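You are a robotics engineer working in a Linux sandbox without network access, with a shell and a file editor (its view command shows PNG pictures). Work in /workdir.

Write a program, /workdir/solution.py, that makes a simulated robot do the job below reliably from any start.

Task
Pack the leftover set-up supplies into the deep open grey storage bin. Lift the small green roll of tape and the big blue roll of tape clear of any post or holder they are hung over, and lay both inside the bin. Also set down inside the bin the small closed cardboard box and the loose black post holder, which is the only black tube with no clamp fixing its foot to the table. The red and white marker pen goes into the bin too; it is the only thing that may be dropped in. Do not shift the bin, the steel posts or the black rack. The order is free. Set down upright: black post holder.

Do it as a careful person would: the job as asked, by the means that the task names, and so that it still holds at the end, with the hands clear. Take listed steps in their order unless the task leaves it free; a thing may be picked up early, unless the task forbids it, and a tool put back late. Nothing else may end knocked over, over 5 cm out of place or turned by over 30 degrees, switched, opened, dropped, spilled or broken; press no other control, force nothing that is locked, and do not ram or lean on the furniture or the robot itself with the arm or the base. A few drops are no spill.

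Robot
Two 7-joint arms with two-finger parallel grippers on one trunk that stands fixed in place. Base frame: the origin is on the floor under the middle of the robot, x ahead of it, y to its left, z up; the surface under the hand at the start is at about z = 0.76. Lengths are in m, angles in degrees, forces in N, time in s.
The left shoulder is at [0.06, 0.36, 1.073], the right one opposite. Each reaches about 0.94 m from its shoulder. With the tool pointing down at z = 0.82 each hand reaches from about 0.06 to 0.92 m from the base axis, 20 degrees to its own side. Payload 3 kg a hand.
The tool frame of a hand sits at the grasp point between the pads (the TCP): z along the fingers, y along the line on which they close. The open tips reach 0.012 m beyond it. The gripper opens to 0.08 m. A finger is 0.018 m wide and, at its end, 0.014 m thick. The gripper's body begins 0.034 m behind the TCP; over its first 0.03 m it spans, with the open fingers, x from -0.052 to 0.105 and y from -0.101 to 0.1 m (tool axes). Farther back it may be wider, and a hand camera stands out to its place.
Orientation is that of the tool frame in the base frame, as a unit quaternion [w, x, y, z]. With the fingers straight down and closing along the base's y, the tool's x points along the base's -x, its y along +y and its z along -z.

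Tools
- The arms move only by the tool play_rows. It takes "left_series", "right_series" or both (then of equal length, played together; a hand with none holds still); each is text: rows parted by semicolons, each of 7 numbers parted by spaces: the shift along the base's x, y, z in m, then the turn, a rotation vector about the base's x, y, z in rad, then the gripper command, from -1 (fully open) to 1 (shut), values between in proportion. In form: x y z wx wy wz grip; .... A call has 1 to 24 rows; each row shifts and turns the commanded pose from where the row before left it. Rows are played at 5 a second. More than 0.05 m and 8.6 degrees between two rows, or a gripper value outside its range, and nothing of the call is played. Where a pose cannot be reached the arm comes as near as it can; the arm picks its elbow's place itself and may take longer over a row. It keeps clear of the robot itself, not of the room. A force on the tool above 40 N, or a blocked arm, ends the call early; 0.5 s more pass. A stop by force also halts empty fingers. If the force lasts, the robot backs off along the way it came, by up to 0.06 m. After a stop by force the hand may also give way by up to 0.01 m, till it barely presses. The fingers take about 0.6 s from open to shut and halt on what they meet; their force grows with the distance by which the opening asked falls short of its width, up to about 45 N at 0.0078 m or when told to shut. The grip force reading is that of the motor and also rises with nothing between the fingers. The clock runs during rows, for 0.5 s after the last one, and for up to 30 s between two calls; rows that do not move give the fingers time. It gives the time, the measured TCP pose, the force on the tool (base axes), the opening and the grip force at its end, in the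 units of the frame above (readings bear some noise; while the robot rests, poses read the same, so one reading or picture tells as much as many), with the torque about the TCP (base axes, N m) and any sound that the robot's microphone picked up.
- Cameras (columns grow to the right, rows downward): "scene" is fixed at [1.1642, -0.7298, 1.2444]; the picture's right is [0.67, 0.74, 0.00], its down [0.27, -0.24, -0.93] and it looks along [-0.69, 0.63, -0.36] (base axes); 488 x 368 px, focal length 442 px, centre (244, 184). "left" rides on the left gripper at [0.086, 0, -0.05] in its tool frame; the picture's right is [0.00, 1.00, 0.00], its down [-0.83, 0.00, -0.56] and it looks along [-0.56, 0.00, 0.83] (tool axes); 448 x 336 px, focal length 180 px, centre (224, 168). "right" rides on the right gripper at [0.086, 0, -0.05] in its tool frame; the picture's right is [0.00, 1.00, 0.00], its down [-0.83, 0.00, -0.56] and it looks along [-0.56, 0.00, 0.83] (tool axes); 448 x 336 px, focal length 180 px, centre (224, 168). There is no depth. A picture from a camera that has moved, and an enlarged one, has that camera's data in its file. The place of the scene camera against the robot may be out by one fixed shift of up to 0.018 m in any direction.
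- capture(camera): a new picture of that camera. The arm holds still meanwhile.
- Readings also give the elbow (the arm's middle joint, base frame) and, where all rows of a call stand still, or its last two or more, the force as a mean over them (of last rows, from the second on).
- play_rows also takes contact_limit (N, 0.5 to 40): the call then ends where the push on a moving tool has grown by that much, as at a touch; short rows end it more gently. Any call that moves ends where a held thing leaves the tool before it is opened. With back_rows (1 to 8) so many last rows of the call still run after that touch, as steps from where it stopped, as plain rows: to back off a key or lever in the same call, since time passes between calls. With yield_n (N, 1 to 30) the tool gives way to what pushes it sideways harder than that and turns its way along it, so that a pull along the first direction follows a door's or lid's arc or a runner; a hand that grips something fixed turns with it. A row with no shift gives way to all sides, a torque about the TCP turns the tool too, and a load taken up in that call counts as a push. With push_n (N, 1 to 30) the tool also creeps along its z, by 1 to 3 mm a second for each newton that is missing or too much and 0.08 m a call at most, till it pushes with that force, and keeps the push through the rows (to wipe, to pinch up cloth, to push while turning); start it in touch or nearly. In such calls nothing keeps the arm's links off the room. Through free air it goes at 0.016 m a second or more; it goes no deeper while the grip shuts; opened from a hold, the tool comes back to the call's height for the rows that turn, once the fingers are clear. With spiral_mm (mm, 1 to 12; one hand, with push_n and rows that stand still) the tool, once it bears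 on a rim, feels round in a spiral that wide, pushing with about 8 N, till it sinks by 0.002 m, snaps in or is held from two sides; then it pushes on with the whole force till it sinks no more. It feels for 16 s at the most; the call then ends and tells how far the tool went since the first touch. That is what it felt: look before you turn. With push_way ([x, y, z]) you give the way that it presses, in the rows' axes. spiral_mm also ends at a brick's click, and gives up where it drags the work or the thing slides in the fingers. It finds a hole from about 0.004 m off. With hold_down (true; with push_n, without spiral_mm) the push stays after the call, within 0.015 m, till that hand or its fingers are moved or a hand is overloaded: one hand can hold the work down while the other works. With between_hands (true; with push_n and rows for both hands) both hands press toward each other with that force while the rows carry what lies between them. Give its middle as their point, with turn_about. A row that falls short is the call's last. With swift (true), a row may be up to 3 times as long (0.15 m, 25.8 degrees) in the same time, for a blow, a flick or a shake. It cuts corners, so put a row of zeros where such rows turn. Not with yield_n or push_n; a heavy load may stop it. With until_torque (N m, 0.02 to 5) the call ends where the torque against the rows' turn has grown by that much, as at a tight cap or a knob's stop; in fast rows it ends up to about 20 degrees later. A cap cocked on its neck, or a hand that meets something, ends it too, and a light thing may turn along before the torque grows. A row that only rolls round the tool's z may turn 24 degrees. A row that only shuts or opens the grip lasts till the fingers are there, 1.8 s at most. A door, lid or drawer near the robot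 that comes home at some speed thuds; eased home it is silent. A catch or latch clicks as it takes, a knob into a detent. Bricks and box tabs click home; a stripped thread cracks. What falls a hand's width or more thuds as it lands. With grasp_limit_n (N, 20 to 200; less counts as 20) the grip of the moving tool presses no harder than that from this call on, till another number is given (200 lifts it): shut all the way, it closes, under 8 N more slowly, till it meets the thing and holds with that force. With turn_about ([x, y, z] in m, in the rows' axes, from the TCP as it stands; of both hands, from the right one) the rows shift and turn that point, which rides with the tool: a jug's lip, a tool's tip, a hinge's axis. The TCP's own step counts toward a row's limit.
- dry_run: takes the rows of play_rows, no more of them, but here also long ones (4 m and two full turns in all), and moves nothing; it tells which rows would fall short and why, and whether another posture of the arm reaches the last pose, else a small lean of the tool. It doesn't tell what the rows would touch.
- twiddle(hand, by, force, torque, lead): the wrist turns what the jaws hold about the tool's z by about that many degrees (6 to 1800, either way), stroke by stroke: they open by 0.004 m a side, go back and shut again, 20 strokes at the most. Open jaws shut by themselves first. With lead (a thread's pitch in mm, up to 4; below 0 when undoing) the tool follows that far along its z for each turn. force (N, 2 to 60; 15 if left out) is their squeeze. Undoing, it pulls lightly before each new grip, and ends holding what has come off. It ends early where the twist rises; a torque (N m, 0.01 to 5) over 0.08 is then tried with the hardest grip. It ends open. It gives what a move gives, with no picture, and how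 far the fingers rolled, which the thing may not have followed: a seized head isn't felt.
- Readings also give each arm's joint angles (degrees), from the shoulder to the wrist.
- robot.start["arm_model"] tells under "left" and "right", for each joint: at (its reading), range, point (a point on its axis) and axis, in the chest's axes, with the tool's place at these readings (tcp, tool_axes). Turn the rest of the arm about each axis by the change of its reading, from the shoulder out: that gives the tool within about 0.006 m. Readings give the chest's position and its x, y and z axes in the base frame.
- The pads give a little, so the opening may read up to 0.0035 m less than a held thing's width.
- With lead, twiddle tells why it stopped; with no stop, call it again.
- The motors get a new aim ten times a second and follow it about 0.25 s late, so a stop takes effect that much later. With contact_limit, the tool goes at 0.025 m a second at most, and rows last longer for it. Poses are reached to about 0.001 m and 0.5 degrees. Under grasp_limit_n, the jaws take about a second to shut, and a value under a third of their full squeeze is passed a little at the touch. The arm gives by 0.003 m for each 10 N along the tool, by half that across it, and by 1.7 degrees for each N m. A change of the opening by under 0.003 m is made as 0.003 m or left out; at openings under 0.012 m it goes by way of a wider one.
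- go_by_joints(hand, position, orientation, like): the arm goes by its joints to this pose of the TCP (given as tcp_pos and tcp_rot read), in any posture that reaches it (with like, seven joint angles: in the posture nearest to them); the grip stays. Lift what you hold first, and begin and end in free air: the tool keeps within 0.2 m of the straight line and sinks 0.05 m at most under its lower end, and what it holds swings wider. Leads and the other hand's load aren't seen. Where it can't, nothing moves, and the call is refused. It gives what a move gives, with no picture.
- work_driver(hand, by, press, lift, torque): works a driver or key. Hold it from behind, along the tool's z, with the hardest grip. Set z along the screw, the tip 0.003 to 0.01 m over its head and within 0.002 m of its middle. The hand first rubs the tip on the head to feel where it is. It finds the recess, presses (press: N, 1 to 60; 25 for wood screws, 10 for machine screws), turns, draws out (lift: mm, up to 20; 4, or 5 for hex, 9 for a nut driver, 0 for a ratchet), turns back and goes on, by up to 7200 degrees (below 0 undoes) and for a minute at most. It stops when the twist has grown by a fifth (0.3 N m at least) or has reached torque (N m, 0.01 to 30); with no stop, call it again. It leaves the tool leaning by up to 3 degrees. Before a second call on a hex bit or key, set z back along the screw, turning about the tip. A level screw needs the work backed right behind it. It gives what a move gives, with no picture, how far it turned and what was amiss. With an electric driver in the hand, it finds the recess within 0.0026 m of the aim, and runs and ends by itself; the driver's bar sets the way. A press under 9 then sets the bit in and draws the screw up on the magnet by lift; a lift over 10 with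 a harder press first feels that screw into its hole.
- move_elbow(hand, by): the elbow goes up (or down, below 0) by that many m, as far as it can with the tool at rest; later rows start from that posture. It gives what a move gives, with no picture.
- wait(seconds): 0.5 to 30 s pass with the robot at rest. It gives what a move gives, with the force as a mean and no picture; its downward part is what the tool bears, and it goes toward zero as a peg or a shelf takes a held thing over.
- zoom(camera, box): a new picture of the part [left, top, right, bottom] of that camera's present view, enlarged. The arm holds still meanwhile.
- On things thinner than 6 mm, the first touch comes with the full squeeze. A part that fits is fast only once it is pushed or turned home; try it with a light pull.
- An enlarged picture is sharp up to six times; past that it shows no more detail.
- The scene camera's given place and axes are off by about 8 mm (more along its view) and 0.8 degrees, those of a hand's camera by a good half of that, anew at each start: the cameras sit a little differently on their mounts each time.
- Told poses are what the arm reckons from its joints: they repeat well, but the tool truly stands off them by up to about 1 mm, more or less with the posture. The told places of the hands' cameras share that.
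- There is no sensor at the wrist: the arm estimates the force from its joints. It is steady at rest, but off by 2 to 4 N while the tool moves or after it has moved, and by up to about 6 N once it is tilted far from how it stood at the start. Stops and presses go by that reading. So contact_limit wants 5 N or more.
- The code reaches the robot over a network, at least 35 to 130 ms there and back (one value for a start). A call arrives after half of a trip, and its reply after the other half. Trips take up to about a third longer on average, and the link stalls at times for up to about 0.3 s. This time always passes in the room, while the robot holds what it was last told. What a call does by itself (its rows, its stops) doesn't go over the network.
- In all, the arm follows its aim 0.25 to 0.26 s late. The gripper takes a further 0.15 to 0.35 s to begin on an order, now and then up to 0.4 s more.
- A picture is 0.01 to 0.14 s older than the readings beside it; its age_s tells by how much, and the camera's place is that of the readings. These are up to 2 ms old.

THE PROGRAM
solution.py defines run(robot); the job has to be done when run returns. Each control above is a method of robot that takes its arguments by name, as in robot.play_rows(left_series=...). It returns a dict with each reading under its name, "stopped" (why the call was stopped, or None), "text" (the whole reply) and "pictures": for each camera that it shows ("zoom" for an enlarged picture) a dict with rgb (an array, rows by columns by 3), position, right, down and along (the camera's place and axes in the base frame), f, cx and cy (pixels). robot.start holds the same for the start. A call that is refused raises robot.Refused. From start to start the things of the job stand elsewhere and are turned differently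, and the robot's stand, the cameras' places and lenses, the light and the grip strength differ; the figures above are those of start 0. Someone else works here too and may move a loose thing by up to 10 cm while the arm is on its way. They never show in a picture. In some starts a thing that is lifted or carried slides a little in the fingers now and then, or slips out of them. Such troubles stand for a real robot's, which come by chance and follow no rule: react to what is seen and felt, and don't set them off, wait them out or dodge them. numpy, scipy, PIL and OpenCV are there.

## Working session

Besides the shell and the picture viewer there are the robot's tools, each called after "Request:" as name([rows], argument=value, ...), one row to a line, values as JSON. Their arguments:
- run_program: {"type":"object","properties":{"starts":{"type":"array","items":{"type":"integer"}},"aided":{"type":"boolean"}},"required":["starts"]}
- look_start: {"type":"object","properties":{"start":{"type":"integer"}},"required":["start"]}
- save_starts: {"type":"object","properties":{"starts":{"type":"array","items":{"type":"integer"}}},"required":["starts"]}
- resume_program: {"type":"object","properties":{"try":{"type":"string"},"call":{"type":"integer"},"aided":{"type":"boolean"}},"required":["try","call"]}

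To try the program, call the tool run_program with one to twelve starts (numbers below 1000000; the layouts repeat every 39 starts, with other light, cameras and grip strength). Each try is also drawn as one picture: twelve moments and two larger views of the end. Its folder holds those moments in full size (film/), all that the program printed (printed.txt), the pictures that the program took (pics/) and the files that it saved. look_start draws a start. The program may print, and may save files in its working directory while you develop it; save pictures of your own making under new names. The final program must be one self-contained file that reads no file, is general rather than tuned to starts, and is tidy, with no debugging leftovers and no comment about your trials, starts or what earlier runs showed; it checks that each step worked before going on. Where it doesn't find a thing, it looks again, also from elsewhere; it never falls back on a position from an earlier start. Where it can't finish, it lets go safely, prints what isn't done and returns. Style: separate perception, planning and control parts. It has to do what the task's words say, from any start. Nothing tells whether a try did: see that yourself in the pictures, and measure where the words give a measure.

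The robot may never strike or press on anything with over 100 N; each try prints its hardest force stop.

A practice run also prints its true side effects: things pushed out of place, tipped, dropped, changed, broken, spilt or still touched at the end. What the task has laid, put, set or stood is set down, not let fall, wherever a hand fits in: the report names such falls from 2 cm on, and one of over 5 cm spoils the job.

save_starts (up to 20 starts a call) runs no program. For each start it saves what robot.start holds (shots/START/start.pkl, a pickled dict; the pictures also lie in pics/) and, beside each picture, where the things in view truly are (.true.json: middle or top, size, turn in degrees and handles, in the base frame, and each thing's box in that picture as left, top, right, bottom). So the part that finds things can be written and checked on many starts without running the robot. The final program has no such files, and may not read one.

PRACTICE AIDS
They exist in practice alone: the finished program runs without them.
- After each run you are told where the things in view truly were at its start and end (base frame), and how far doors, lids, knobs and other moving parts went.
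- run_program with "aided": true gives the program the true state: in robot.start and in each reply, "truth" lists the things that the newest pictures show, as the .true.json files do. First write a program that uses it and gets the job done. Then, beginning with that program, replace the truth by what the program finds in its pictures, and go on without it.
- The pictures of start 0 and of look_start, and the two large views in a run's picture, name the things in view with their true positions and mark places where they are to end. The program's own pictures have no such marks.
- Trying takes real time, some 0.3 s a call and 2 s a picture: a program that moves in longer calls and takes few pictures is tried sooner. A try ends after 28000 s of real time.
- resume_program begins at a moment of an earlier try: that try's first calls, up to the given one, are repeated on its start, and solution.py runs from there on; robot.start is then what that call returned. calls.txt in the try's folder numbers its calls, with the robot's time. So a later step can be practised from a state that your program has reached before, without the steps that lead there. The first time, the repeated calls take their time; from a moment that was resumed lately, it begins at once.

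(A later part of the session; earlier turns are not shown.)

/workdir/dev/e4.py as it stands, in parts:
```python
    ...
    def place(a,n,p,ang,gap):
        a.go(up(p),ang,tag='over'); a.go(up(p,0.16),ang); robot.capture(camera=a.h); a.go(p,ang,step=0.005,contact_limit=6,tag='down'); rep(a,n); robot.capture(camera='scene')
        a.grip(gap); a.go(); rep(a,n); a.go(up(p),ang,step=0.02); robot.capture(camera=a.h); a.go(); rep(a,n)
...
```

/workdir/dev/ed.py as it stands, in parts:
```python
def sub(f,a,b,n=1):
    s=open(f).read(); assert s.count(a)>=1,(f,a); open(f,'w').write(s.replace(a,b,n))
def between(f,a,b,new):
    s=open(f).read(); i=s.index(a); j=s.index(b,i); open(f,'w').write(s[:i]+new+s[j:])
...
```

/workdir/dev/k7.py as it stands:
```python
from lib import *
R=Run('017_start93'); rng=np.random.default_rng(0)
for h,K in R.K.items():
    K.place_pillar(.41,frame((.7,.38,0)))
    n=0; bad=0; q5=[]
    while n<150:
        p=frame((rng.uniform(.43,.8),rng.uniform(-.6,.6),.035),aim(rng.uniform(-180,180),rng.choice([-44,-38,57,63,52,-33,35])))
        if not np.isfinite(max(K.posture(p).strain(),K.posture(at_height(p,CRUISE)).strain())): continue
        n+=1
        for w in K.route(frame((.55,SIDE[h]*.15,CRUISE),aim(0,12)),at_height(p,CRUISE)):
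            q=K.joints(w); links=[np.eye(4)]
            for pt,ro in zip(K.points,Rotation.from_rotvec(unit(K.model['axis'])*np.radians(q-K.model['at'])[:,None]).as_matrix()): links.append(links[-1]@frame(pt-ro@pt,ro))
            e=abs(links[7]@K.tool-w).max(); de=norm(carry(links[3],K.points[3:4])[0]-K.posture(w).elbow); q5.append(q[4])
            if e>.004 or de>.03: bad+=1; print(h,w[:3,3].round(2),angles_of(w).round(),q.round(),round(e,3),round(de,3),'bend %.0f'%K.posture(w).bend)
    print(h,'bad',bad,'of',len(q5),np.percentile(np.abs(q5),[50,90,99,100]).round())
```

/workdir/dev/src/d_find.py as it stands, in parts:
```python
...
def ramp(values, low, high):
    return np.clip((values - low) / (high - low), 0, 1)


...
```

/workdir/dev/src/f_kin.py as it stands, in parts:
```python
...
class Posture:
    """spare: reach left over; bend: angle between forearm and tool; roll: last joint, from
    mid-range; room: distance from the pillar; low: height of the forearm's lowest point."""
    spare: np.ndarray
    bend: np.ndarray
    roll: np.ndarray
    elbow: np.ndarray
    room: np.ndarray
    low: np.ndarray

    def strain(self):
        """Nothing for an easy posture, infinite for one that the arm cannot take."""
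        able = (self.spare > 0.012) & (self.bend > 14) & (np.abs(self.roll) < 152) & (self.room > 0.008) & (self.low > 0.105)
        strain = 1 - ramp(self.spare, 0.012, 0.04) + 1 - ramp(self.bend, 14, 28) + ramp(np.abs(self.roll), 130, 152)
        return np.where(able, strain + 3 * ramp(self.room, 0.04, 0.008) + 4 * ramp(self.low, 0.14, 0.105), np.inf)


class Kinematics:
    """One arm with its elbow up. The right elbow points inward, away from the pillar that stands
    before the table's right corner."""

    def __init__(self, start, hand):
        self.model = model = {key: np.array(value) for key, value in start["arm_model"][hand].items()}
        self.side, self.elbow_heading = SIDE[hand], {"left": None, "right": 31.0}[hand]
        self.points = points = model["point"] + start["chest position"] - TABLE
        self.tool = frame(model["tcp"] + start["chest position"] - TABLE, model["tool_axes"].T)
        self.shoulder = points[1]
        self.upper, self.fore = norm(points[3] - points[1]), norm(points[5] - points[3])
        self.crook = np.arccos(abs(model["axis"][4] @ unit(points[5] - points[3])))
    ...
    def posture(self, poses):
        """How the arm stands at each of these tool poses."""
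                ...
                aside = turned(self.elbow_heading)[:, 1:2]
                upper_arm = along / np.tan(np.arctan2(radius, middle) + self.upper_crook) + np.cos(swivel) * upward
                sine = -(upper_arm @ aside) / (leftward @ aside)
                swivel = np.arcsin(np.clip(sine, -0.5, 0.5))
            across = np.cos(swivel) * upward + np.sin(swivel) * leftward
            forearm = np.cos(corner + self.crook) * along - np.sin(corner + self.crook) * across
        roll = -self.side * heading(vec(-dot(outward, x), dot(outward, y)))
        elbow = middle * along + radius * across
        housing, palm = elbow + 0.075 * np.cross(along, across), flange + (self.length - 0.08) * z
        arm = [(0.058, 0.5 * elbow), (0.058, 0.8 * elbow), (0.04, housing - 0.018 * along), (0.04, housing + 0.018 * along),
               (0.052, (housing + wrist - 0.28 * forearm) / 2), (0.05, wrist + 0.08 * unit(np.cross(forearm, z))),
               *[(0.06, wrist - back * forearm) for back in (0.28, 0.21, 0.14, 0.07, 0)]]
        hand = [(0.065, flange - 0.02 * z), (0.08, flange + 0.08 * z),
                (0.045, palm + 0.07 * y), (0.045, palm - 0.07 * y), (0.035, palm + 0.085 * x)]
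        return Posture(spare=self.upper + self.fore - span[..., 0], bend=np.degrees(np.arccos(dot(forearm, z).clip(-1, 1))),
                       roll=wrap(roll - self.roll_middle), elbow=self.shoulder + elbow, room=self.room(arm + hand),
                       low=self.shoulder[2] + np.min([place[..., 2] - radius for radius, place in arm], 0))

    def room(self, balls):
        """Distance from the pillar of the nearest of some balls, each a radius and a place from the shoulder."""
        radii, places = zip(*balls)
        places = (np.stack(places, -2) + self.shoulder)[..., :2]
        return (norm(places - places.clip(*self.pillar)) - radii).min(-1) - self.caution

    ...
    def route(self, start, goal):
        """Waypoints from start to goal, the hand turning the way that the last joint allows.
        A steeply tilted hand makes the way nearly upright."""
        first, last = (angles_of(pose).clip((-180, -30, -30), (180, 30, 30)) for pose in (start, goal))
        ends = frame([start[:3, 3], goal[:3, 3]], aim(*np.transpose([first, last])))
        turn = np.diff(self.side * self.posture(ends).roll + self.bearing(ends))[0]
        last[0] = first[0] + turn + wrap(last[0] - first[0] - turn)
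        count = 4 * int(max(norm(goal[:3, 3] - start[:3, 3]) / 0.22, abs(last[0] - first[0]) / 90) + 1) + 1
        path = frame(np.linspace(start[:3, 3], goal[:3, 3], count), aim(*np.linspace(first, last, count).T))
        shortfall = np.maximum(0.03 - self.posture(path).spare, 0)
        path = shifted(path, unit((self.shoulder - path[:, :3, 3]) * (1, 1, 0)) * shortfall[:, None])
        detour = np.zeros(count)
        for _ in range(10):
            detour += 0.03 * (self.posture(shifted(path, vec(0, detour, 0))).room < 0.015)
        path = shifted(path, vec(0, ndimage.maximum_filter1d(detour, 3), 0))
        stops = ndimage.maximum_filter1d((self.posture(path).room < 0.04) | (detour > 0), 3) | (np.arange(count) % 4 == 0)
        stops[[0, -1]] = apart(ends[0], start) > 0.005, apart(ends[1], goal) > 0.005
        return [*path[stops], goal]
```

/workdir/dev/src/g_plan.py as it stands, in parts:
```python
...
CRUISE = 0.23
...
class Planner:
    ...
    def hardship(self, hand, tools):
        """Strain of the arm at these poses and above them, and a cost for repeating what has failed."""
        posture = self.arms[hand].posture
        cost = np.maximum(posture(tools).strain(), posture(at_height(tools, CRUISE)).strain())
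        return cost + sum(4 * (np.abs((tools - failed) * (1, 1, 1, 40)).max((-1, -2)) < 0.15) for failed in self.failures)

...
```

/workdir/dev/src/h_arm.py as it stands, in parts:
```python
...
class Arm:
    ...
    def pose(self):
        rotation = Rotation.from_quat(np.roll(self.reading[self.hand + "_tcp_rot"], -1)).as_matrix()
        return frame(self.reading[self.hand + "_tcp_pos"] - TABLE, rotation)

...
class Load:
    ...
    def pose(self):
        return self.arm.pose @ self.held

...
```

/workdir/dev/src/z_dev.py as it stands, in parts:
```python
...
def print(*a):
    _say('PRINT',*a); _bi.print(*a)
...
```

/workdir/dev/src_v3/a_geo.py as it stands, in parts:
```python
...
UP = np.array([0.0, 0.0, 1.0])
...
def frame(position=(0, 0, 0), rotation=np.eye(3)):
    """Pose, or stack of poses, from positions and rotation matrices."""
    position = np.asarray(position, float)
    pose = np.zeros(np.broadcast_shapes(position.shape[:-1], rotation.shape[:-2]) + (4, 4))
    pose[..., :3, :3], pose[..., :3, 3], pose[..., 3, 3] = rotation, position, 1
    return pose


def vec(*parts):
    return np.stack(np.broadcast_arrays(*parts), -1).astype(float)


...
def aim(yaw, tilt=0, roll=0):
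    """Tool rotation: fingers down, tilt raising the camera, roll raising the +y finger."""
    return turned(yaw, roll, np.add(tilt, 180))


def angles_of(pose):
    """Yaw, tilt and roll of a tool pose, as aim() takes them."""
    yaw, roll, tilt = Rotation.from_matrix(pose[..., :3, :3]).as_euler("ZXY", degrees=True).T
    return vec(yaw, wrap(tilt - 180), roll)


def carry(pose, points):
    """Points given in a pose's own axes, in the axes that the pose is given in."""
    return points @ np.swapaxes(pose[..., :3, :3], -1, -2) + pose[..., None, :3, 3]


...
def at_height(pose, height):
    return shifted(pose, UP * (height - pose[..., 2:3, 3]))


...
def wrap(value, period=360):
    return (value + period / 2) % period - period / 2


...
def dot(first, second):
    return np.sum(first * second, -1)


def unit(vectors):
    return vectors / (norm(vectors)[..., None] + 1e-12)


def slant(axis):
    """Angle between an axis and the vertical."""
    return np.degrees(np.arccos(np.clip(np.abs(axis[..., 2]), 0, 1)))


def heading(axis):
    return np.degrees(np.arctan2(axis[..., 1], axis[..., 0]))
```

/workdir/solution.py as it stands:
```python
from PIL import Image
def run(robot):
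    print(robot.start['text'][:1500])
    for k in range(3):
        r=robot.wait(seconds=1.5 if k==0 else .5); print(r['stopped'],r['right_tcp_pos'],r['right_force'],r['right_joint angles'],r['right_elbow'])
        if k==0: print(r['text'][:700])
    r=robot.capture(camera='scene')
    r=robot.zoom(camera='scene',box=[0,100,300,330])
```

```bash
cd /workdir/dev; cat src/e_scene.py src/z_dev.py z_drop.py lib.py ed.py build.sh buildx.sh sumr.py
```

```text
# ======================================================================================
# Perception: what is known about the room
# ======================================================================================

SUPPLIES = GREEN, HOLDER, BLUE, BOX, MARKER
WORK_AREA = (CELLS[..., 0] > 0.34) & (CELLS[..., 0] < 0.96) & (np.abs(CELLS[..., 1]) < 0.72)
UPRIGHT = 0.98
GOOD_MATCH = {BIN: 0.9, BLUE: 0.8, GREEN: 0.7, BOX: 0.7, HOLDER: 0.7, MARKER: 0.8}


class Scene:
    """Where the bin and the supplies are, and what else stands on the table. doubts holds,
    for each thing whose place is not sure, the point at which to look for it first."""

    def __init__(self):
        self.poses, self.doubts, self.clutter = {}, {}, Clutter()

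    def things(self):
        return list(self.poses.items())

    def in_bin(self, shape):
        """Whether all of a thing lies within the bin's walls."""
        if shape not in self.poses or BIN not in self.poses:
            return False
        corners = carry(inverse(self.poses[BIN]) @ self.poses[shape], shape.corners)
        return bool((np.abs(corners) < (0.08, 0.122, 0.125)).all())

    def packed(self, shape):
        return self.in_bin(shape) and shape not in self.doubts and (shape is not HOLDER or self.poses[shape][2, 2] > UPRIGHT)

    def finder(self, views, shape, wary=False):
        covers = [(other, pose) for other, pose in self.things() if other in (BIN, BOX) and other is not shape]
        return Finder(views, covers, self.misgiving) if wary else Finder(views, covers)

    def misgiving(self, shape, pose):
        """A thing can hardly reach into the table or another thing, or be where something else has always stood."""
        points = carry(pose, shape.probes)
        clash = any(shape.contains(carry(inverse(pose) @ place, other.skin[::3]), -0.003).any()
                    for other, place in self.things() if other is not shape and other not in self.doubts)
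        crowding = np.mean(self.clutter.heights()[cell_of(points)] > points[:, 2] + 0.005)
        return 0.25 * ((clash or points[:, 2].min() < -0.005) + crowding)

    def survey(self, views):
        """Find everything in the first views of the table."""
        finder = Finder(views)
        for shape in (BIN, *SUPPLIES):
            rests = shape.rests[-1:] if shape is GREEN else shape.rests[:1]
            self.accept(shape, finder.search(shape, WORK_AREA & ~self.taken(shape), rests))
        self.clutter.edge = table_edge(views)
        self.note_clutter(views)

    def note_clutter(self, views):
        for view in views:
            self.clutter.add(view, self.things())

    def accept(self, shape, found):
        """Take a sighting for true if it matches well; tells whether it does."""
        if found.match < GOOD_MATCH[shape]:
            return False
        self.poses[shape] = found.pose
        self.doubts.pop(shape, None)
        if shape is GREEN and POST not in self.poses and 12 < slant(found.pose[:3, 2]) < 30 and not self.in_bin(GREEN):
            self.poses[POST] = post_of(found.pose)
        return True

    def taken(self, shape):
        """Map of where other things stand; the holder and a tape may stand one within the other."""
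        taken = np.zeros(CELLS.shape[:2], np.uint8)
        for other, pose in self.things():
            if other is not shape and {other, shape} - {HOLDER, BLUE, GREEN, POST}:
                cv2.fillConvexPoly(taken, cv2.convexHull(np.int32(cell_of(carry(pose, other.corners))).T[:, ::-1].copy()), 1)
        return taken > 0

    def hung(self, shape):
        pose = self.poses[shape]
        return shape is GREEN and POST in self.poses and norm((pose - self.poses[POST])[:2, 3]) < 0.02

    def confirm(self, shape, views):
        """Fit a thing where it is thought to be."""
        pose = self.poses[shape]
        finder = self.finder(views, shape, wary=shape is HOLDER and pose[2, 2] < UPRIGHT)
        lies_flat = abs(carry(pose, shape.corners)[:, 2].min()) < 0.002 and slant(pose[:3, 2]) % 90 < 0.5
        freedom = ON_TOP if lies_flat else LOOSE
        found = finder.best_fit(shape, [pose], freedom)
        return finder.spin(found.pose, freedom) if shape is HOLDER else found

    def seek(self, shape, views, around):
        """The best sighting near a point: at rest on the table, or else aslant or on top of something."""
        finder, near = self.finder(views, shape, wary=True), WORK_AREA & (norm(CELLS - around[:2]) < 0.22)
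        found = finder.search(shape, near & ~self.taken(shape), shape.rests)
        if shape is BIN:
            return found
        raised = [(shifted(pose, rise * UP), period) for rise in (0.004, 0.016, 0.03) for pose, period in shape.rests]
        guesses = [finder.best_fit(shape, finder.guesses(shape, lie, near, 3), 2 * LOOSE) for lie in raised if found.match < 1]
        guesses = [finder.hunt(shape, guess.pose, 2 * LOOSE) for guess in sorted([found, *guesses], key=lambda g: -g.match)[:4]]
        if shape is HOLDER:
            guesses = [finder.spin(guess.pose, LOOSE) for guess in guesses]
        return preferred(found, clearest(*guesses))

    def find(self, shape, views, around):
        """The best sighting of a thing, where it was or else near a point."""
        if not views:
            return Sighting()
        found = self.confirm(shape, views) if shape in self.poses else Sighting()
        return found if found.match > 1 else preferred(found, self.seek(shape, views, around))

    def is_sure(self, shape, found):
        """A sighting in a new place has to match better than one that bears out the old."""
        margin = found.match - GOOD_MATCH[shape]
        return margin > 0.2 or margin > 0 and shape in self.poses and apart(found.pose, self.poses[shape]) < 0.01

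    def settle(self, shape, views):
        """Find a thing that has just been let go in the bin."""
        freedom = LOOSE * ((4, 4, 2, 1.5, 1.5, 1.5) if shape is MARKER else (1, 1, 0.5, 0.5, 0.5, 1))
        self.accept(shape, self.finder(views, shape).hunt(shape, self.poses[shape], freedom))
        self.review(shape, views)

    def review(self, shape, views):
        """See that a thing has not upset the holder on its way into the bin. The others may be covered by now."""
        for other in (BIN, *filter(self.packed, SUPPLIES)):
            if other is not shape and not self.accept(other, self.confirm(other, views)) and other in (BIN, HOLDER):
                self.doubts[other] = self.poses[other][:3, 3]


def post_of(tape_pose):
    """The steel post hardly shows, but a tape that hangs aslant has it against its raised side."""
    downhill = unit(tape_pose[:3, 2] * np.sign(tape_pose[2, 2]) * (1, 1, 0))
    return frame(tape_pose[:3, 3] * (1, 1, 0) - 0.006 * downhill)


def in_hand(shape, view, held):
    """Find a held thing between the fingers; the pose is given and returned in the tool's axes."""
    sightings = []
    for scale in (1, 3):
        spread = np.diag([0.005 * scale, 0.001, 0.004 * scale, 0.03, 0.15 * scale, 0.03])
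        freedom = (spread.reshape(6, 2, 3) @ view.tool[:3, :3].T).reshape(6, 6)
        sightings.append(Finder([view]).hunt(shape, view.tool @ held, freedom))
    found = preferred(*sightings)
    if shape is HOLDER:
        found = preferred(found, Finder([view]).spin(found.pose, freedom / 3))
    return inverse(view.tool) @ found.pose if found.match > GOOD_MATCH[shape] else None


# ---- dev logging ----
import pickle as _pk, time as _tm, traceback as _tb, builtins as _bi
_NAMES={'parts bin':BIN,'masking tape':BLUE,'insulating tape':GREEN,'short screw box':BOX,'tall post holder':HOLDER,'marker pen':MARKER}
_LOG=[]; _TRUE={}; _LINES=[]; _VIEWS=[]; _NOW=[0,0]
def _say(*a):
    _LINES.append('[%3d %3.0fs %3.0fc] '%(_NOW[1],_NOW[0],_tm.process_time())+' '.join(str(x) for x in a))
def print(*a):
    _say('PRINT',*a); _bi.print(*a)
class _Spy:
    def __init__(s,r): s.r=r; s.start=r.start; s.Refused=r.Refused
    def __getattr__(s,n):
        def call(**k):
            _NOW[1]+=1
            try: o=getattr(s.r,n)(**k)
            except s.Refused as e: _say('REFUSED',n,e); raise
            _NOW[0]=o.get('time_s',_NOW[0])
            for t in o.get('truth') or []:
                if 'centre' in t and t['name'] in _NAMES: _TRUE[_NAMES[t['name']].name]=t
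            if o.get('stopped'): _say('STOP',n,o['stopped'][:110],o.get('left_force' if 'left_series' in k or k.get('hand')=='left' else 'right_force'))
            for w in ('leant','thud','sound'):
                if w in o.get('text',''): i=o['text'].index(w); _say('TEXT',o['text'][max(0,i-20):i+60].replace('\n',' '),o.get('right_joint angles'))
            return o
        return call
def _r(x,n=1): return np.round(np.asarray(x,float),n).tolist()
def _err(shape,pose):
    t=_TRUE.get(shape.name)
    if t is None: return ''
    c=carry(pose,np.array([[0.0055,0,0] if shape is HOLDER else [0,0,0.0625] if shape is BIN else [0,0,0]]))[0]+TABLE
    y=wrap(heading(pose[:3,2 if shape is MARKER else 0])-t['yaw']-90*(shape is HOLDER),180 if shape is BOX else 360)
    return 'err %s %s tilt %.0f/%s'%(_r((c-t['centre'])*1000),'' if shape in(BLUE,GREEN) else 'yaw %.1f'%y,90-slant(pose[:3,2]) if shape is MARKER else slant(pose[:3,2]),t['tilt'])
def _wrap(owner,name,after):
    f=owner[name] if isinstance(owner,dict) else getattr(owner,name)
    def g(*a,**k):
        o=f(*a,**k); after(o,*a,**k); return o
    owner.__setitem__(name,g) if isinstance(owner,dict) else setattr(owner,name,g)
def _view(v,arm,reply=None):
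    v.n=len(_VIEWS); _VIEWS.append(dict(hand=arm.hand,rgb=v.rgb.astype(np.uint8),told=v.told,f=v.focal,c=v.centre,tool=v.tool,gap=v.gap,truth=dict(_TRUE),call=_NOW[1]))
_wrap(Arm,'view',_view)
def _ev(kind,shape,views,**k): _LOG.append(dict(kind=kind,shape=shape.name,views=[v.n for v in views],poses={s.name:p for s,p in _JOB[0].scene.poses.items()},**k))
_wrap(Finder,'search',lambda o,f,s,*a:_say('   search',s.name,'%.2f'%o.match,_r(o.pose[:3,3],3),_err(s,o.pose)))
_wrap(Scene,'seek',lambda o,sc,s,views,around:(_say('   SEEK',s.name,[v.n for v in views],'%.2f'%o.match,_r(o.pose[:3,3],3),_err(s,o.pose)),_ev('seek',s,views,found=o.pose,match=o.match,around=around)))
_wrap(Scene,'confirm',lambda o,sc,s,views:(_say('   confirm',s.name,[v.n for v in views],'%.2f'%o.match,_err(s,o.pose)),_ev('confirm',s,views,found=o.pose,match=o.match)))
_M=[0,0]
_wrap(Finder,'hunt',lambda o,*a:_M.__setitem__(slice(0,2),[o.match,_M[0]]))
_wrap(Scene,'settle',lambda o,sc,s,views,*a:(_say('SETTLED',s.name,[v.n for v in views],'%.2f'%_M[0],_r((inverse(sc.poses[BIN])@sc.poses[s])[:3,3],3),_err(s,sc.poses[s]),'doubts',[d.name for d in sc.doubts]),_ev('settled',s,views)))
_G=globals()
def _ih(o,s,v,held):
    if o is None: _say('   in_hand',s.name,v.n,'NONE %.2f/%.2f'%(_M[1],_M[0]),'gap',v.gap)
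    else: _say('   in_hand',s.name,v.n,'%.2f/%.2f'%(_M[1],_M[0]),'moved',_r((o-held)[:3,3]*1000),_r(np.degrees(twist_to(o,held)[3:]),0),'gap',v.gap,_err(s,v.tool@o))
    _ev('in_hand',s,[v],held=held,found=o,match=_M[0])
_wrap(_G,'in_hand',_ih)
_wrap(Planner,'pick',lambda o,p,s:(_say('PICK',s.name,o.hand,'%.1f'%o.cost,'cramped' if o.cramped else '',*(() if o.hand is None else (_r(o.tool[:3,3],3),_r(angles_of(o.tool),0)))),_ev('pick',s,[],clutter=p.scene.clutter.heights().astype(np.float16))))
_wrap(Planner,'turn',lambda o,p,s:_say('TURN',s.name,o.hand,'%.1f'%o.cost,o.cramped,*(() if o.hand is None else (_r(o.tool[:3,3],3),_r(angles_of(o.tool),0)))))
_wrap(Planner,'drag',lambda o,p,s:_say('DRAG',s.name,o.hand,'%.1f'%o.cost,*(() if o.hand is None else (_r(o.tool[:3,3],3),_r(angles_of(o.tool),0),_r(o.shift,3)))))
_sd=Job.set_down
def _set_down(job,load,choose,lying=False):
    def ch(P):
        o=choose(P); B=inverse(job.scene.poses[BIN])
        _say('PLACE'+' lying'*lying+' table'*(choose is not Placing.in_bin),load.shape.name,'%.1f'%o.cost,*(() if o.tool is None else ('tool',_r((B@o.tool)[:3,3],3),_r(angles_of(B@o.tool),0),'rest',_r((B@o.rest)[:3,3],3),'fall %.0f'%(1000*(o.tool@load.held-o.rest)[2,3]))))
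        _ev('place',load.shape,[],held=load.held,tool=load.arm.pose,gap=load.arm.gap,hand=load.arm.hand,place=o.tool)
        return o
    return _sd(job,load,ch,lying)
Job.set_down=_set_down
def _feel(o,arm,goal,*a):
    if not o: _say('   TOUCH off',_r((arm.pose-goal)[:3,3]*1000),'F',arm.reading[arm.hand+'_force'],'gap',arm.gap)
_wrap(Arm,'feel',_feel)
_wrap(Arm,'shut',lambda o,arm,f:_say('   shut',arm.gap,arm.reading[arm.hand+'_gripper_force']))
_JOB=[]
def run(robot):
    _JOB.append(Job(_Spy(robot)))
    try: _JOB[0].run()
    except Exception: _say(_tb.format_exc()); _bi.print('CRASH',_tb.format_exc()[-400:])
    _say('end')
    open('log.txt','w').write('\n'.join(_LINES)+'\n')
    _pk.dump(dict(views=_VIEWS,events=_LOG,mount={h:a.mounting for h,a in _JOB[0].arms.items()},start={k:v for k,v in robot.start.items() if k not in('pictures','truth')}),open('log.pkl','wb'))


# ---- forced drops (dev) ----
import zlib as _zl
_PLAN=[]; _ACT=[None]
_wrap(Load,'__init__',lambda o,l,arm,s,p:_ACT.__setitem__(0,l))
_play=Arm.play; _hop=Arm.hop
def _due(arm,phase):
    return _PLAN and _ACT[0] is not None and _ACT[0].arm is arm and arm.opening==0 and _PLAN[0][:2]==(_ACT[0].shape,phase)
def _drop(arm,steps,frac):
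    k=int(frac*len(steps)); gap=arm.gap
    if k: _play(arm,steps[:k])
    _say('FORCED DROP',_PLAN[0][0].name,_PLAN[0][1],'at',_r(_ACT[0].pose[:3,3],3),'bin',_r((inverse(_JOB[0].scene.poses[BIN])@_ACT[0].pose)[:2,3],3)); _PLAN.pop(0)
    arm.opening=min(gap+0.012,OPEN); _play(arm,np.r_[steps[k:k+1],np.zeros((2,6))]); _play(arm,np.array([[0,0,max(0,min(.05,.15-arm.pose[2,3])),0,0,0]])); arm.opening=0; _play(arm,np.zeros((4,6)))
    arm.reading=dict(arm.reading,stopped='forced: the held thing left the tool'); return False
def _p(arm,steps,**o):
    dz=steps[:,2].sum()
    for phase,ok in (('lift',dz>.06 and o),('rise',dz>.035 and not o),('down',dz<-.05 and o)):
        if ok and _due(arm,phase): return _drop(arm,steps,_PLAN[0][2])
    return _play(arm,steps,**o)
def _h(arm,goal,joints):
    if _due(arm,'travel'):
        d=norm((goal-arm.pose)[:2,3]); left=_PLAN[0][2]
        if d>left: return _drop(arm,arm.steps_to(goal,0.02),left/d)
        _PLAN[0]=(*_PLAN[0][:2],left-d)
    return _hop(arm,goal,joints)
Arm.play=_p; Arm.hop=_h
_pl=Planner.placing
_run=run
def run(robot):
    rng=np.random.default_rng(_zl.crc32(robot.start['pictures']['scene']['rgb'].tobytes()))
    for shape,phases in DROPS:
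        ph=phases[rng.integers(len(phases))]
        _PLAN.append((shape,ph,rng.uniform(.02,.2) if ph=='travel' else rng.uniform(0,.8) if ph=='down' else rng.uniform(.1,1)))
    if ONLY:
        pack=Job.pack; Job.pack=lambda job,s:s in ONLY and pack(job,s)
    _run(robot)
import sys,pickle,glob,time,os
sys.path.insert(0,'/workdir/dev')
for f in sorted(glob.glob('/workdir/dev/src/[a-i]_*.py')): exec(compile(open(f).read(),f,'exec'))
from mont import mont
def survey(d,cal=True):
    L,T=pickle.load(open(d+'/log.pkl','rb')); V={h:[View(p,t,g) for hh,p,g,t in L if hh==h] for h in SIDE}
    if cal:
        cf=d+'/cal.pkl'
        if not os.path.exists(cf): pickle.dump({h:calibrate(V[h]) for h in V},open(cf,'wb'))
        c=pickle.load(open(cf,'rb'))
        for h in V:
            for v in V[h]: v.mount(c[h])
    return V,T
SURV=[d for d in sorted(glob.glob('/workdir/runs/01[13]_*')) if os.path.exists(d+'/log.pkl')]
NAMES={'parts bin':BIN,'masking tape':BLUE,'insulating tape':GREEN,'short screw box':BOX,'tall post holder':HOLDER,'marker pen':MARKER}
def tpose(n,t):
    c=np.array(t['centre'])-TABLE; y=t['yaw']; s=NAMES[n]
    if s is BIN: return frame((*c[:2],0),turned(y))
    if s is HOLDER: return frame(c-turned(y+90)@[0.0055,0,0],turned(y+90))
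    if s is MARKER: return frame(c,turned(y,0,90))
    if s is GREEN: return frame(c,turned(0,-t['tilt']))
    return frame(c,turned(y))
AREA=(CELLS[...,0]>0.38)&(CELLS[...,0]<0.92)&(abs(CELLS[...,1])<0.68)
def perr(s,p,tp):
    d=(p-tp)[:3,3]*1000; ax=2 if s in(MARKER,GREEN,BLUE) else 0
    a=wrap(heading(p[:3,ax])-heading(tp[:3,ax]),180 if s is BOX else 360) if s not in(GREEN,BLUE) else np.degrees(np.arccos(min(1,abs(p[:3,2]@tp[:3,2]))))
    return np.r_[d,a]
def draw(v,items,sc=1.0,gam=0.7):
    im=cv2.resize((255*(v.rgb/255)**gam).astype(np.uint8),None,fx=sc,fy=sc,interpolation=cv2.INTER_CUBIC)
    for k,(s,p) in enumerate(items):
        for u in v.project(carry(p,s.edges(p,v.eye)[:,0])):
            if abs(u).max()<3000: cv2.circle(im,tuple(np.int32((u+.5)*sc)),0 if sc<1.3 else 1,[(255,255,0),(255,0,255),(0,255,0),(255,0,0),(0,255,255),(255,128,0)][k%6],-1)
    return im

def hmap(H,x0=0.3,x1=1.0,y0=-0.75,y1=0.75,top=0.2):
    i0,j0=cell_of(np.array([x0,y0])); i1,j1=cell_of(np.array([x1,y1]))
    im=cv2.applyColorMap(np.uint8(np.clip(H[i0:i1,j0:j1]/top,0,1)*255),cv2.COLORMAP_TURBO)[...,::-1].copy(); im[H[i0:i1,j0:j1]==0]=0
    return im[::-1,::-1].copy()
SH={s.name:s for s in (*NAMES.values(),POST)}
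class Run:
    def __init__(s,d):
        d=d if d.startswith('/') else glob.glob('/workdir/runs/'+d)[-1]
        s.d=d; s.L=pickle.load(open(d+'/log.pkl','rb')); s.ev=s.L['events']; s.K={h:Kinematics(s.L['start'],h) for h in SIDE}
    def view(s,n):
        v=s.L['views'][n]; t=v['told']
        V=View(dict(rgb=v['rgb'],position=t[:3,3]+TABLE,right=t[:3,0],down=t[:3,1],along=t[:3,2],f=v['f'],cx=v['c'][0]+.5,cy=v['c'][1]+.5),v['tool'],v['gap']).mount(s.L['mount'][v['hand']]); V.n=n; V.truth=v['truth']; return V
    def events(s,kind,shape=None): return [e for e in s.ev if e['kind']==kind and shape in(None,SH[e['shape']])]
    def scene(s,e):
        S=Scene(); S.poses={SH[k]:p for k,p in e['poses'].items()}
        c=[x for x in s.ev[:[id(x) for x in s.ev].index(id(e))+1] if 'clutter' in x]
        S.clutter.known=c[-1]['clutter'].astype(np.float32) if c else np.zeros(CELLS.shape[:2],np.float32); return S
def crop(v,items,c,half,sc=3):
    im=draw(v,items,sc); x,y=np.int32((v.project(c[None])[0]+.5)*sc); h=int(half*sc); im=np.pad(im,((h,h),(h,h),(0,0))); x,y=np.clip(x,0,im.shape[1]-2*h),np.clip(y,0,im.shape[0]-2*h); return im[y:y+2*h,x:x+2*h]
def sub(f,a,b,n=1):
    s=open(f).read(); assert s.count(a)>=1,(f,a); open(f,'w').write(s.replace(a,b,n))
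def between(f,a,b,new):
    s=open(f).read(); i=s.index(a); j=s.index(b,i); open(f,'w').write(s[:i]+new+s[j:])
A='src/a_geo.py'; B='src/b_shapes.py'; C='src/c_view.py'; D='src/d_find.py'; E='src/e_scene.py'; F='src/f_kin.py'; G='src/g_plan.py'; H='src/h_arm.py'; I='src/i_job.py'; Z='src/z_dev.py'
#!/bin/sh
# build.sh [dev]
cd /workdir/dev
if [ "$1" = dev ]; then cat src/[a-i]_*.py src/z_dev.py > ../solution.py; else cat src/[a-i]_*.py > ../solution.py; fi
python -m py_compile ../solution.py && wc -l ../solution.py
#!/bin/sh
# buildx.sh "DROPS=...;ONLY=..."
cd /workdir/dev
cat src/[a-i]_*.py src/z_dev.py z_drop.py > ../solution.py; echo "$1" >> ../solution.py
python -m py_compile ../solution.py && wc -l ../solution.py
import sys,glob,re
for d in sorted(glob.glob('/workdir/runs/%s_*'%sys.argv[1]),key=lambda d:int(d.split('start')[-1])%39):
    try: L=open(d+'/log.txt').read().splitlines()
    except OSError: print(d,'no log'); continue
    n=int(d.split('start')[-1]); print('==',n,'layout',n%39,L[-1])
    for l in L:
        m=re.search(r'moved \[(.*?)\] \[(.*?)\]',l)
        big=m and (max(abs(float(x)) for x in m[1].split(','))>3.5 or max(abs(float(x)) for x in m[2].split(','))>6 and 'tape' not in l)
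        fall=re.search(r'PLACE (?!marker).* fall (\d+)',l)
        if re.search('FORCED|PICK post|PLACE lying|PLACE table|PRINT|STOP|TEXT|SEEK|DRAG|TURN|NONE|REFUSED|Trace|Error|TOUCH|PLACE.* inf|PICK.*None',l) and not re.search(r'TOUCH off \[-?[01]\.\d, -?[01]\.\d, [0-4]\.\d\]',l) or big or fall and int(fall[1])>29 or re.search(r"SETTLED.*doubts \[.+\]",l): print('  ',l[:170])
```

```bash
cd /workdir/dev; cat > /tmp/p.py <<'EOF'
import sys; sys.path.insert(0,'/workdir/dev')
from ed import *
sub(F,'''    """spare: reach left over; bend: angle between forearm and tool; roll: last joint, from
    mid-range; room: distance from the pillar; low: height of the forearm's lowest point."""
    spare: np.ndarray
    bend: np.ndarray
''','''    """spare: reach left over; twist: turn of the forearm; bend: angle between forearm and tool; roll: last
    joint, from mid-range; room: distance from the pillar; low: height of the forearm's lowest point."""
    spare: np.ndarray
    twist: np.ndarray
    bend: np.ndarray
''')
between(F,"        able = (self.spare","\n\n\nclass Kinematics",'''        limits = ((self.spare, 0.04, 0.012, 1), (self.twist, 70, 95, 2), (self.bend, 28, 14, 1),
                  (np.abs(self.roll), 130, 152, 1), (self.room, 0.04, 0.008, 3), (self.low, 0.14, 0.105, 4))
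        shares = [(ramp(value, easy, utmost), weight) for value, easy, utmost, weight in limits]
        return sum(np.where(share < 1, weight * share, np.inf) for share, weight in shares)''')
sub(F,'''        housing, palm = elbow + 0.075 * np.cross(along, across), flange + (self.length - 0.08) * z
''','''        hinge, knuckle = np.cross(along, across), unit(np.cross(forearm, z))
        housing, palm = elbow + 0.075 * hinge, flange + (self.length - 0.08) * z
''')
sub(F,"(0.05, wrist + 0.08 * unit(np.cross(forearm, z)))","(0.05, wrist + 0.08 * knuckle)")
between(F,"        return Posture(spare","\n\n    def room",'''        return Posture(spare=self.upper + self.fore - span[..., 0], twist=angle(-hinge, knuckle), bend=angle(forearm, z),
                       roll=wrap(roll - self.roll_middle), elbow=self.shoulder + elbow, room=self.room(arm + hand),
                       low=self.shoulder[2] + np.min([place[..., 2] - radius for radius, place in arm], 0))''')
sub(A,'''def slant(axis):
    """Angle between an axis and the vertical."""
    return np.degrees(np.arccos(np.clip(np.abs(axis[..., 2]), 0, 1)))
''','''def angle(first, second):
    return np.degrees(np.arccos(np.clip(dot(first, second), -1, 1)))


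def slant(axis):
    """Angle between an axis and the vertical."""
    return angle(np.abs(axis), UP)
''')
EOF
python /tmp/p.py; grep -n "angle\b" src/*.py | grep -v "def angle\|\"\"\"" | head -20; sed -i "s/'bend %.0f'%K.posture(w).bend/'bend %.0f twist %.0f'%(K.posture(w).bend,K.posture(w).twist)/" k7.py; time python k7.py
```

```text
src/a_geo.py:112:    return angle(np.abs(axis), UP)
src/b_shapes.py:17:    angle = np.linspace(0, 2 * np.pi, int(2 * np.pi * radius / step) + 6, endpoint=False)
src/b_shapes.py:18:    cosine, sine = np.cos(angle), np.sin(angle)
src/c_view.py:150:    return np.angle(lattice_waves(points).sum(-2)) * HOLE_PITCH / (2 * np.pi)
src/d_find.py:32:def double_angle(normals):
src/d_find.py:77:            normals = double_angle(vec(turned_edges[:, 1, 0], -turned_edges[:, 1, 1]))
src/d_find.py:115:            fits = -dot(sample(view.edge_field(round(sigma, 1)), pixels), double_angle(along)).mean(-1)
src/f_kin.py:81:        return Posture(spare=self.upper + self.fore - span[..., 0], twist=angle(-hinge, knuckle), bend=angle(forearm, z),
src/g_plan.py:184:            leans = [np.unique(np.clip(angle + step * np.array([-4, 0, 4]), min(span), max(span)).round(1))
src/g_plan.py:185:                     for angle, span in zip((tilt, roll), self.LEANS[self.shape])]
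left bad 0 of 376 [23. 54. 80. 83.]
right [0.78 0.04 0.23] [-129.   30.    0.] [  18.   44.   14.   76.    5.   33. -209.] 0.003 0.038 bend 35 twist 25
right [0.5  0.34 0.23] [-79.  30.   0.] [ 51.  47.   5.  67.  25.  47. 119.] 0.004 0.063 bend 46 twist 10
right bad 2 of 385 [22. 55. 74. 77.]
real	0m13.044s
user	0m13.182s
sys	0m0.064s
```

```bash
cd /workdir/dev; cat > /tmp/p.py <<'EOF'
import sys; sys.path.insert(0,'/workdir/dev')
from ed import *
between(A,"    yaw, roll, tilt = Rotation.from_matrix(pose","\n\n\ndef carry",'''    x, y, z = np.moveaxis(pose[..., :3, :3], -1, 0)
    return vec(wrap(heading(y) - 90), heading(vec(-z[..., 2], x[..., 2])), 90 - angle(y, UP))


def nearly_upright(pose):
    """The same tool pose with its tilt and roll cut down to 30 degrees."""
    yaw, tilt, roll = np.moveaxis(angles_of(pose), -1, 0)
    return frame(pose[..., :3, 3], aim(yaw, tilt.clip(-30, 30), roll.clip(-30, 30)))''')
sub(F,'''        first, last = (angles_of(pose).clip((-180, -30, -30), (180, 30, 30)) for pose in (start, goal))
        ends = frame([start[:3, 3], goal[:3, 3]], aim(*np.transpose([first, last])))
''','''        ends = nearly_upright(np.stack([start, goal]))
        first, last = angles_of(ends)
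''')
sub(G,'''        posture = self.arms[hand].posture
        cost = np.maximum(posture(tools).strain(), posture(at_height(tools, CRUISE)).strain())
''','''        above = at_height(tools, CRUISE)
        cost = self.arms[hand].posture(np.stack([tools, above, nearly_upright(above)])).strain().max(0)
''')
sub(B,'''    angle = np.linspace(0, 2 * np.pi, int(2 * np.pi * radius / step) + 6, endpoint=False)
    cosine, sine = np.cos(angle), np.sin(angle)''','''    around = np.linspace(0, 2 * np.pi, int(2 * np.pi * radius / step) + 6, endpoint=False)
    cosine, sine = np.cos(around), np.sin(around)''')
sub(G,'''np.clip(angle + step * np.array([-4, 0, 4]), min(span), max(span)).round(1))
                     for angle, span''','''np.clip(lean + step * np.array([-4, 0, 4]), min(span), max(span)).round(1))
                     for lean, span''')
EOF
python /tmp/p.py; cat > /tmp/t.py <<'EOF'
import sys; sys.path.insert(0,'/workdir/dev')
from lib import *
r=np.random.default_rng(0); a=r.uniform([-180,-170,-85],[180,170,85],(1000,3))
print(abs(angles_of(frame(rotation=aim(*a.T)))-a).max(), angles_of(frame(rotation=aim(10,20,30))), nearly_upright(frame(rotation=aim(10,50,30))).shape)
EOF
python /tmp/t.py; sed -i 's/if not np.isfinite(max(K.posture(p).strain(),K.posture(at_height(p,CRUISE)).strain())): continue/if not np.isfinite(Planner(None,R.K).hardship(h,p)): continue/; s/n<150/n<400/' k7.py; time python k7.py
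```

```text
1.8474111129762605e-13 [10. 20. 30.] (4, 4)
left bad 0 of 1018 [21. 53. 78. 83.]
right bad 0 of 1064 [25. 59. 77. 87.]
real	0m34.724s
user	0m34.696s
sys	0m0.083s
```

```bash
cd /workdir/dev; rm -rf src_v4; cp -r src src_v4; ./buildx.sh "DROPS=[(HOLDER,['lift','rise','travel','down'])]; ONLY=[HOLDER]"
```

```text
1880 ../solution.py
```

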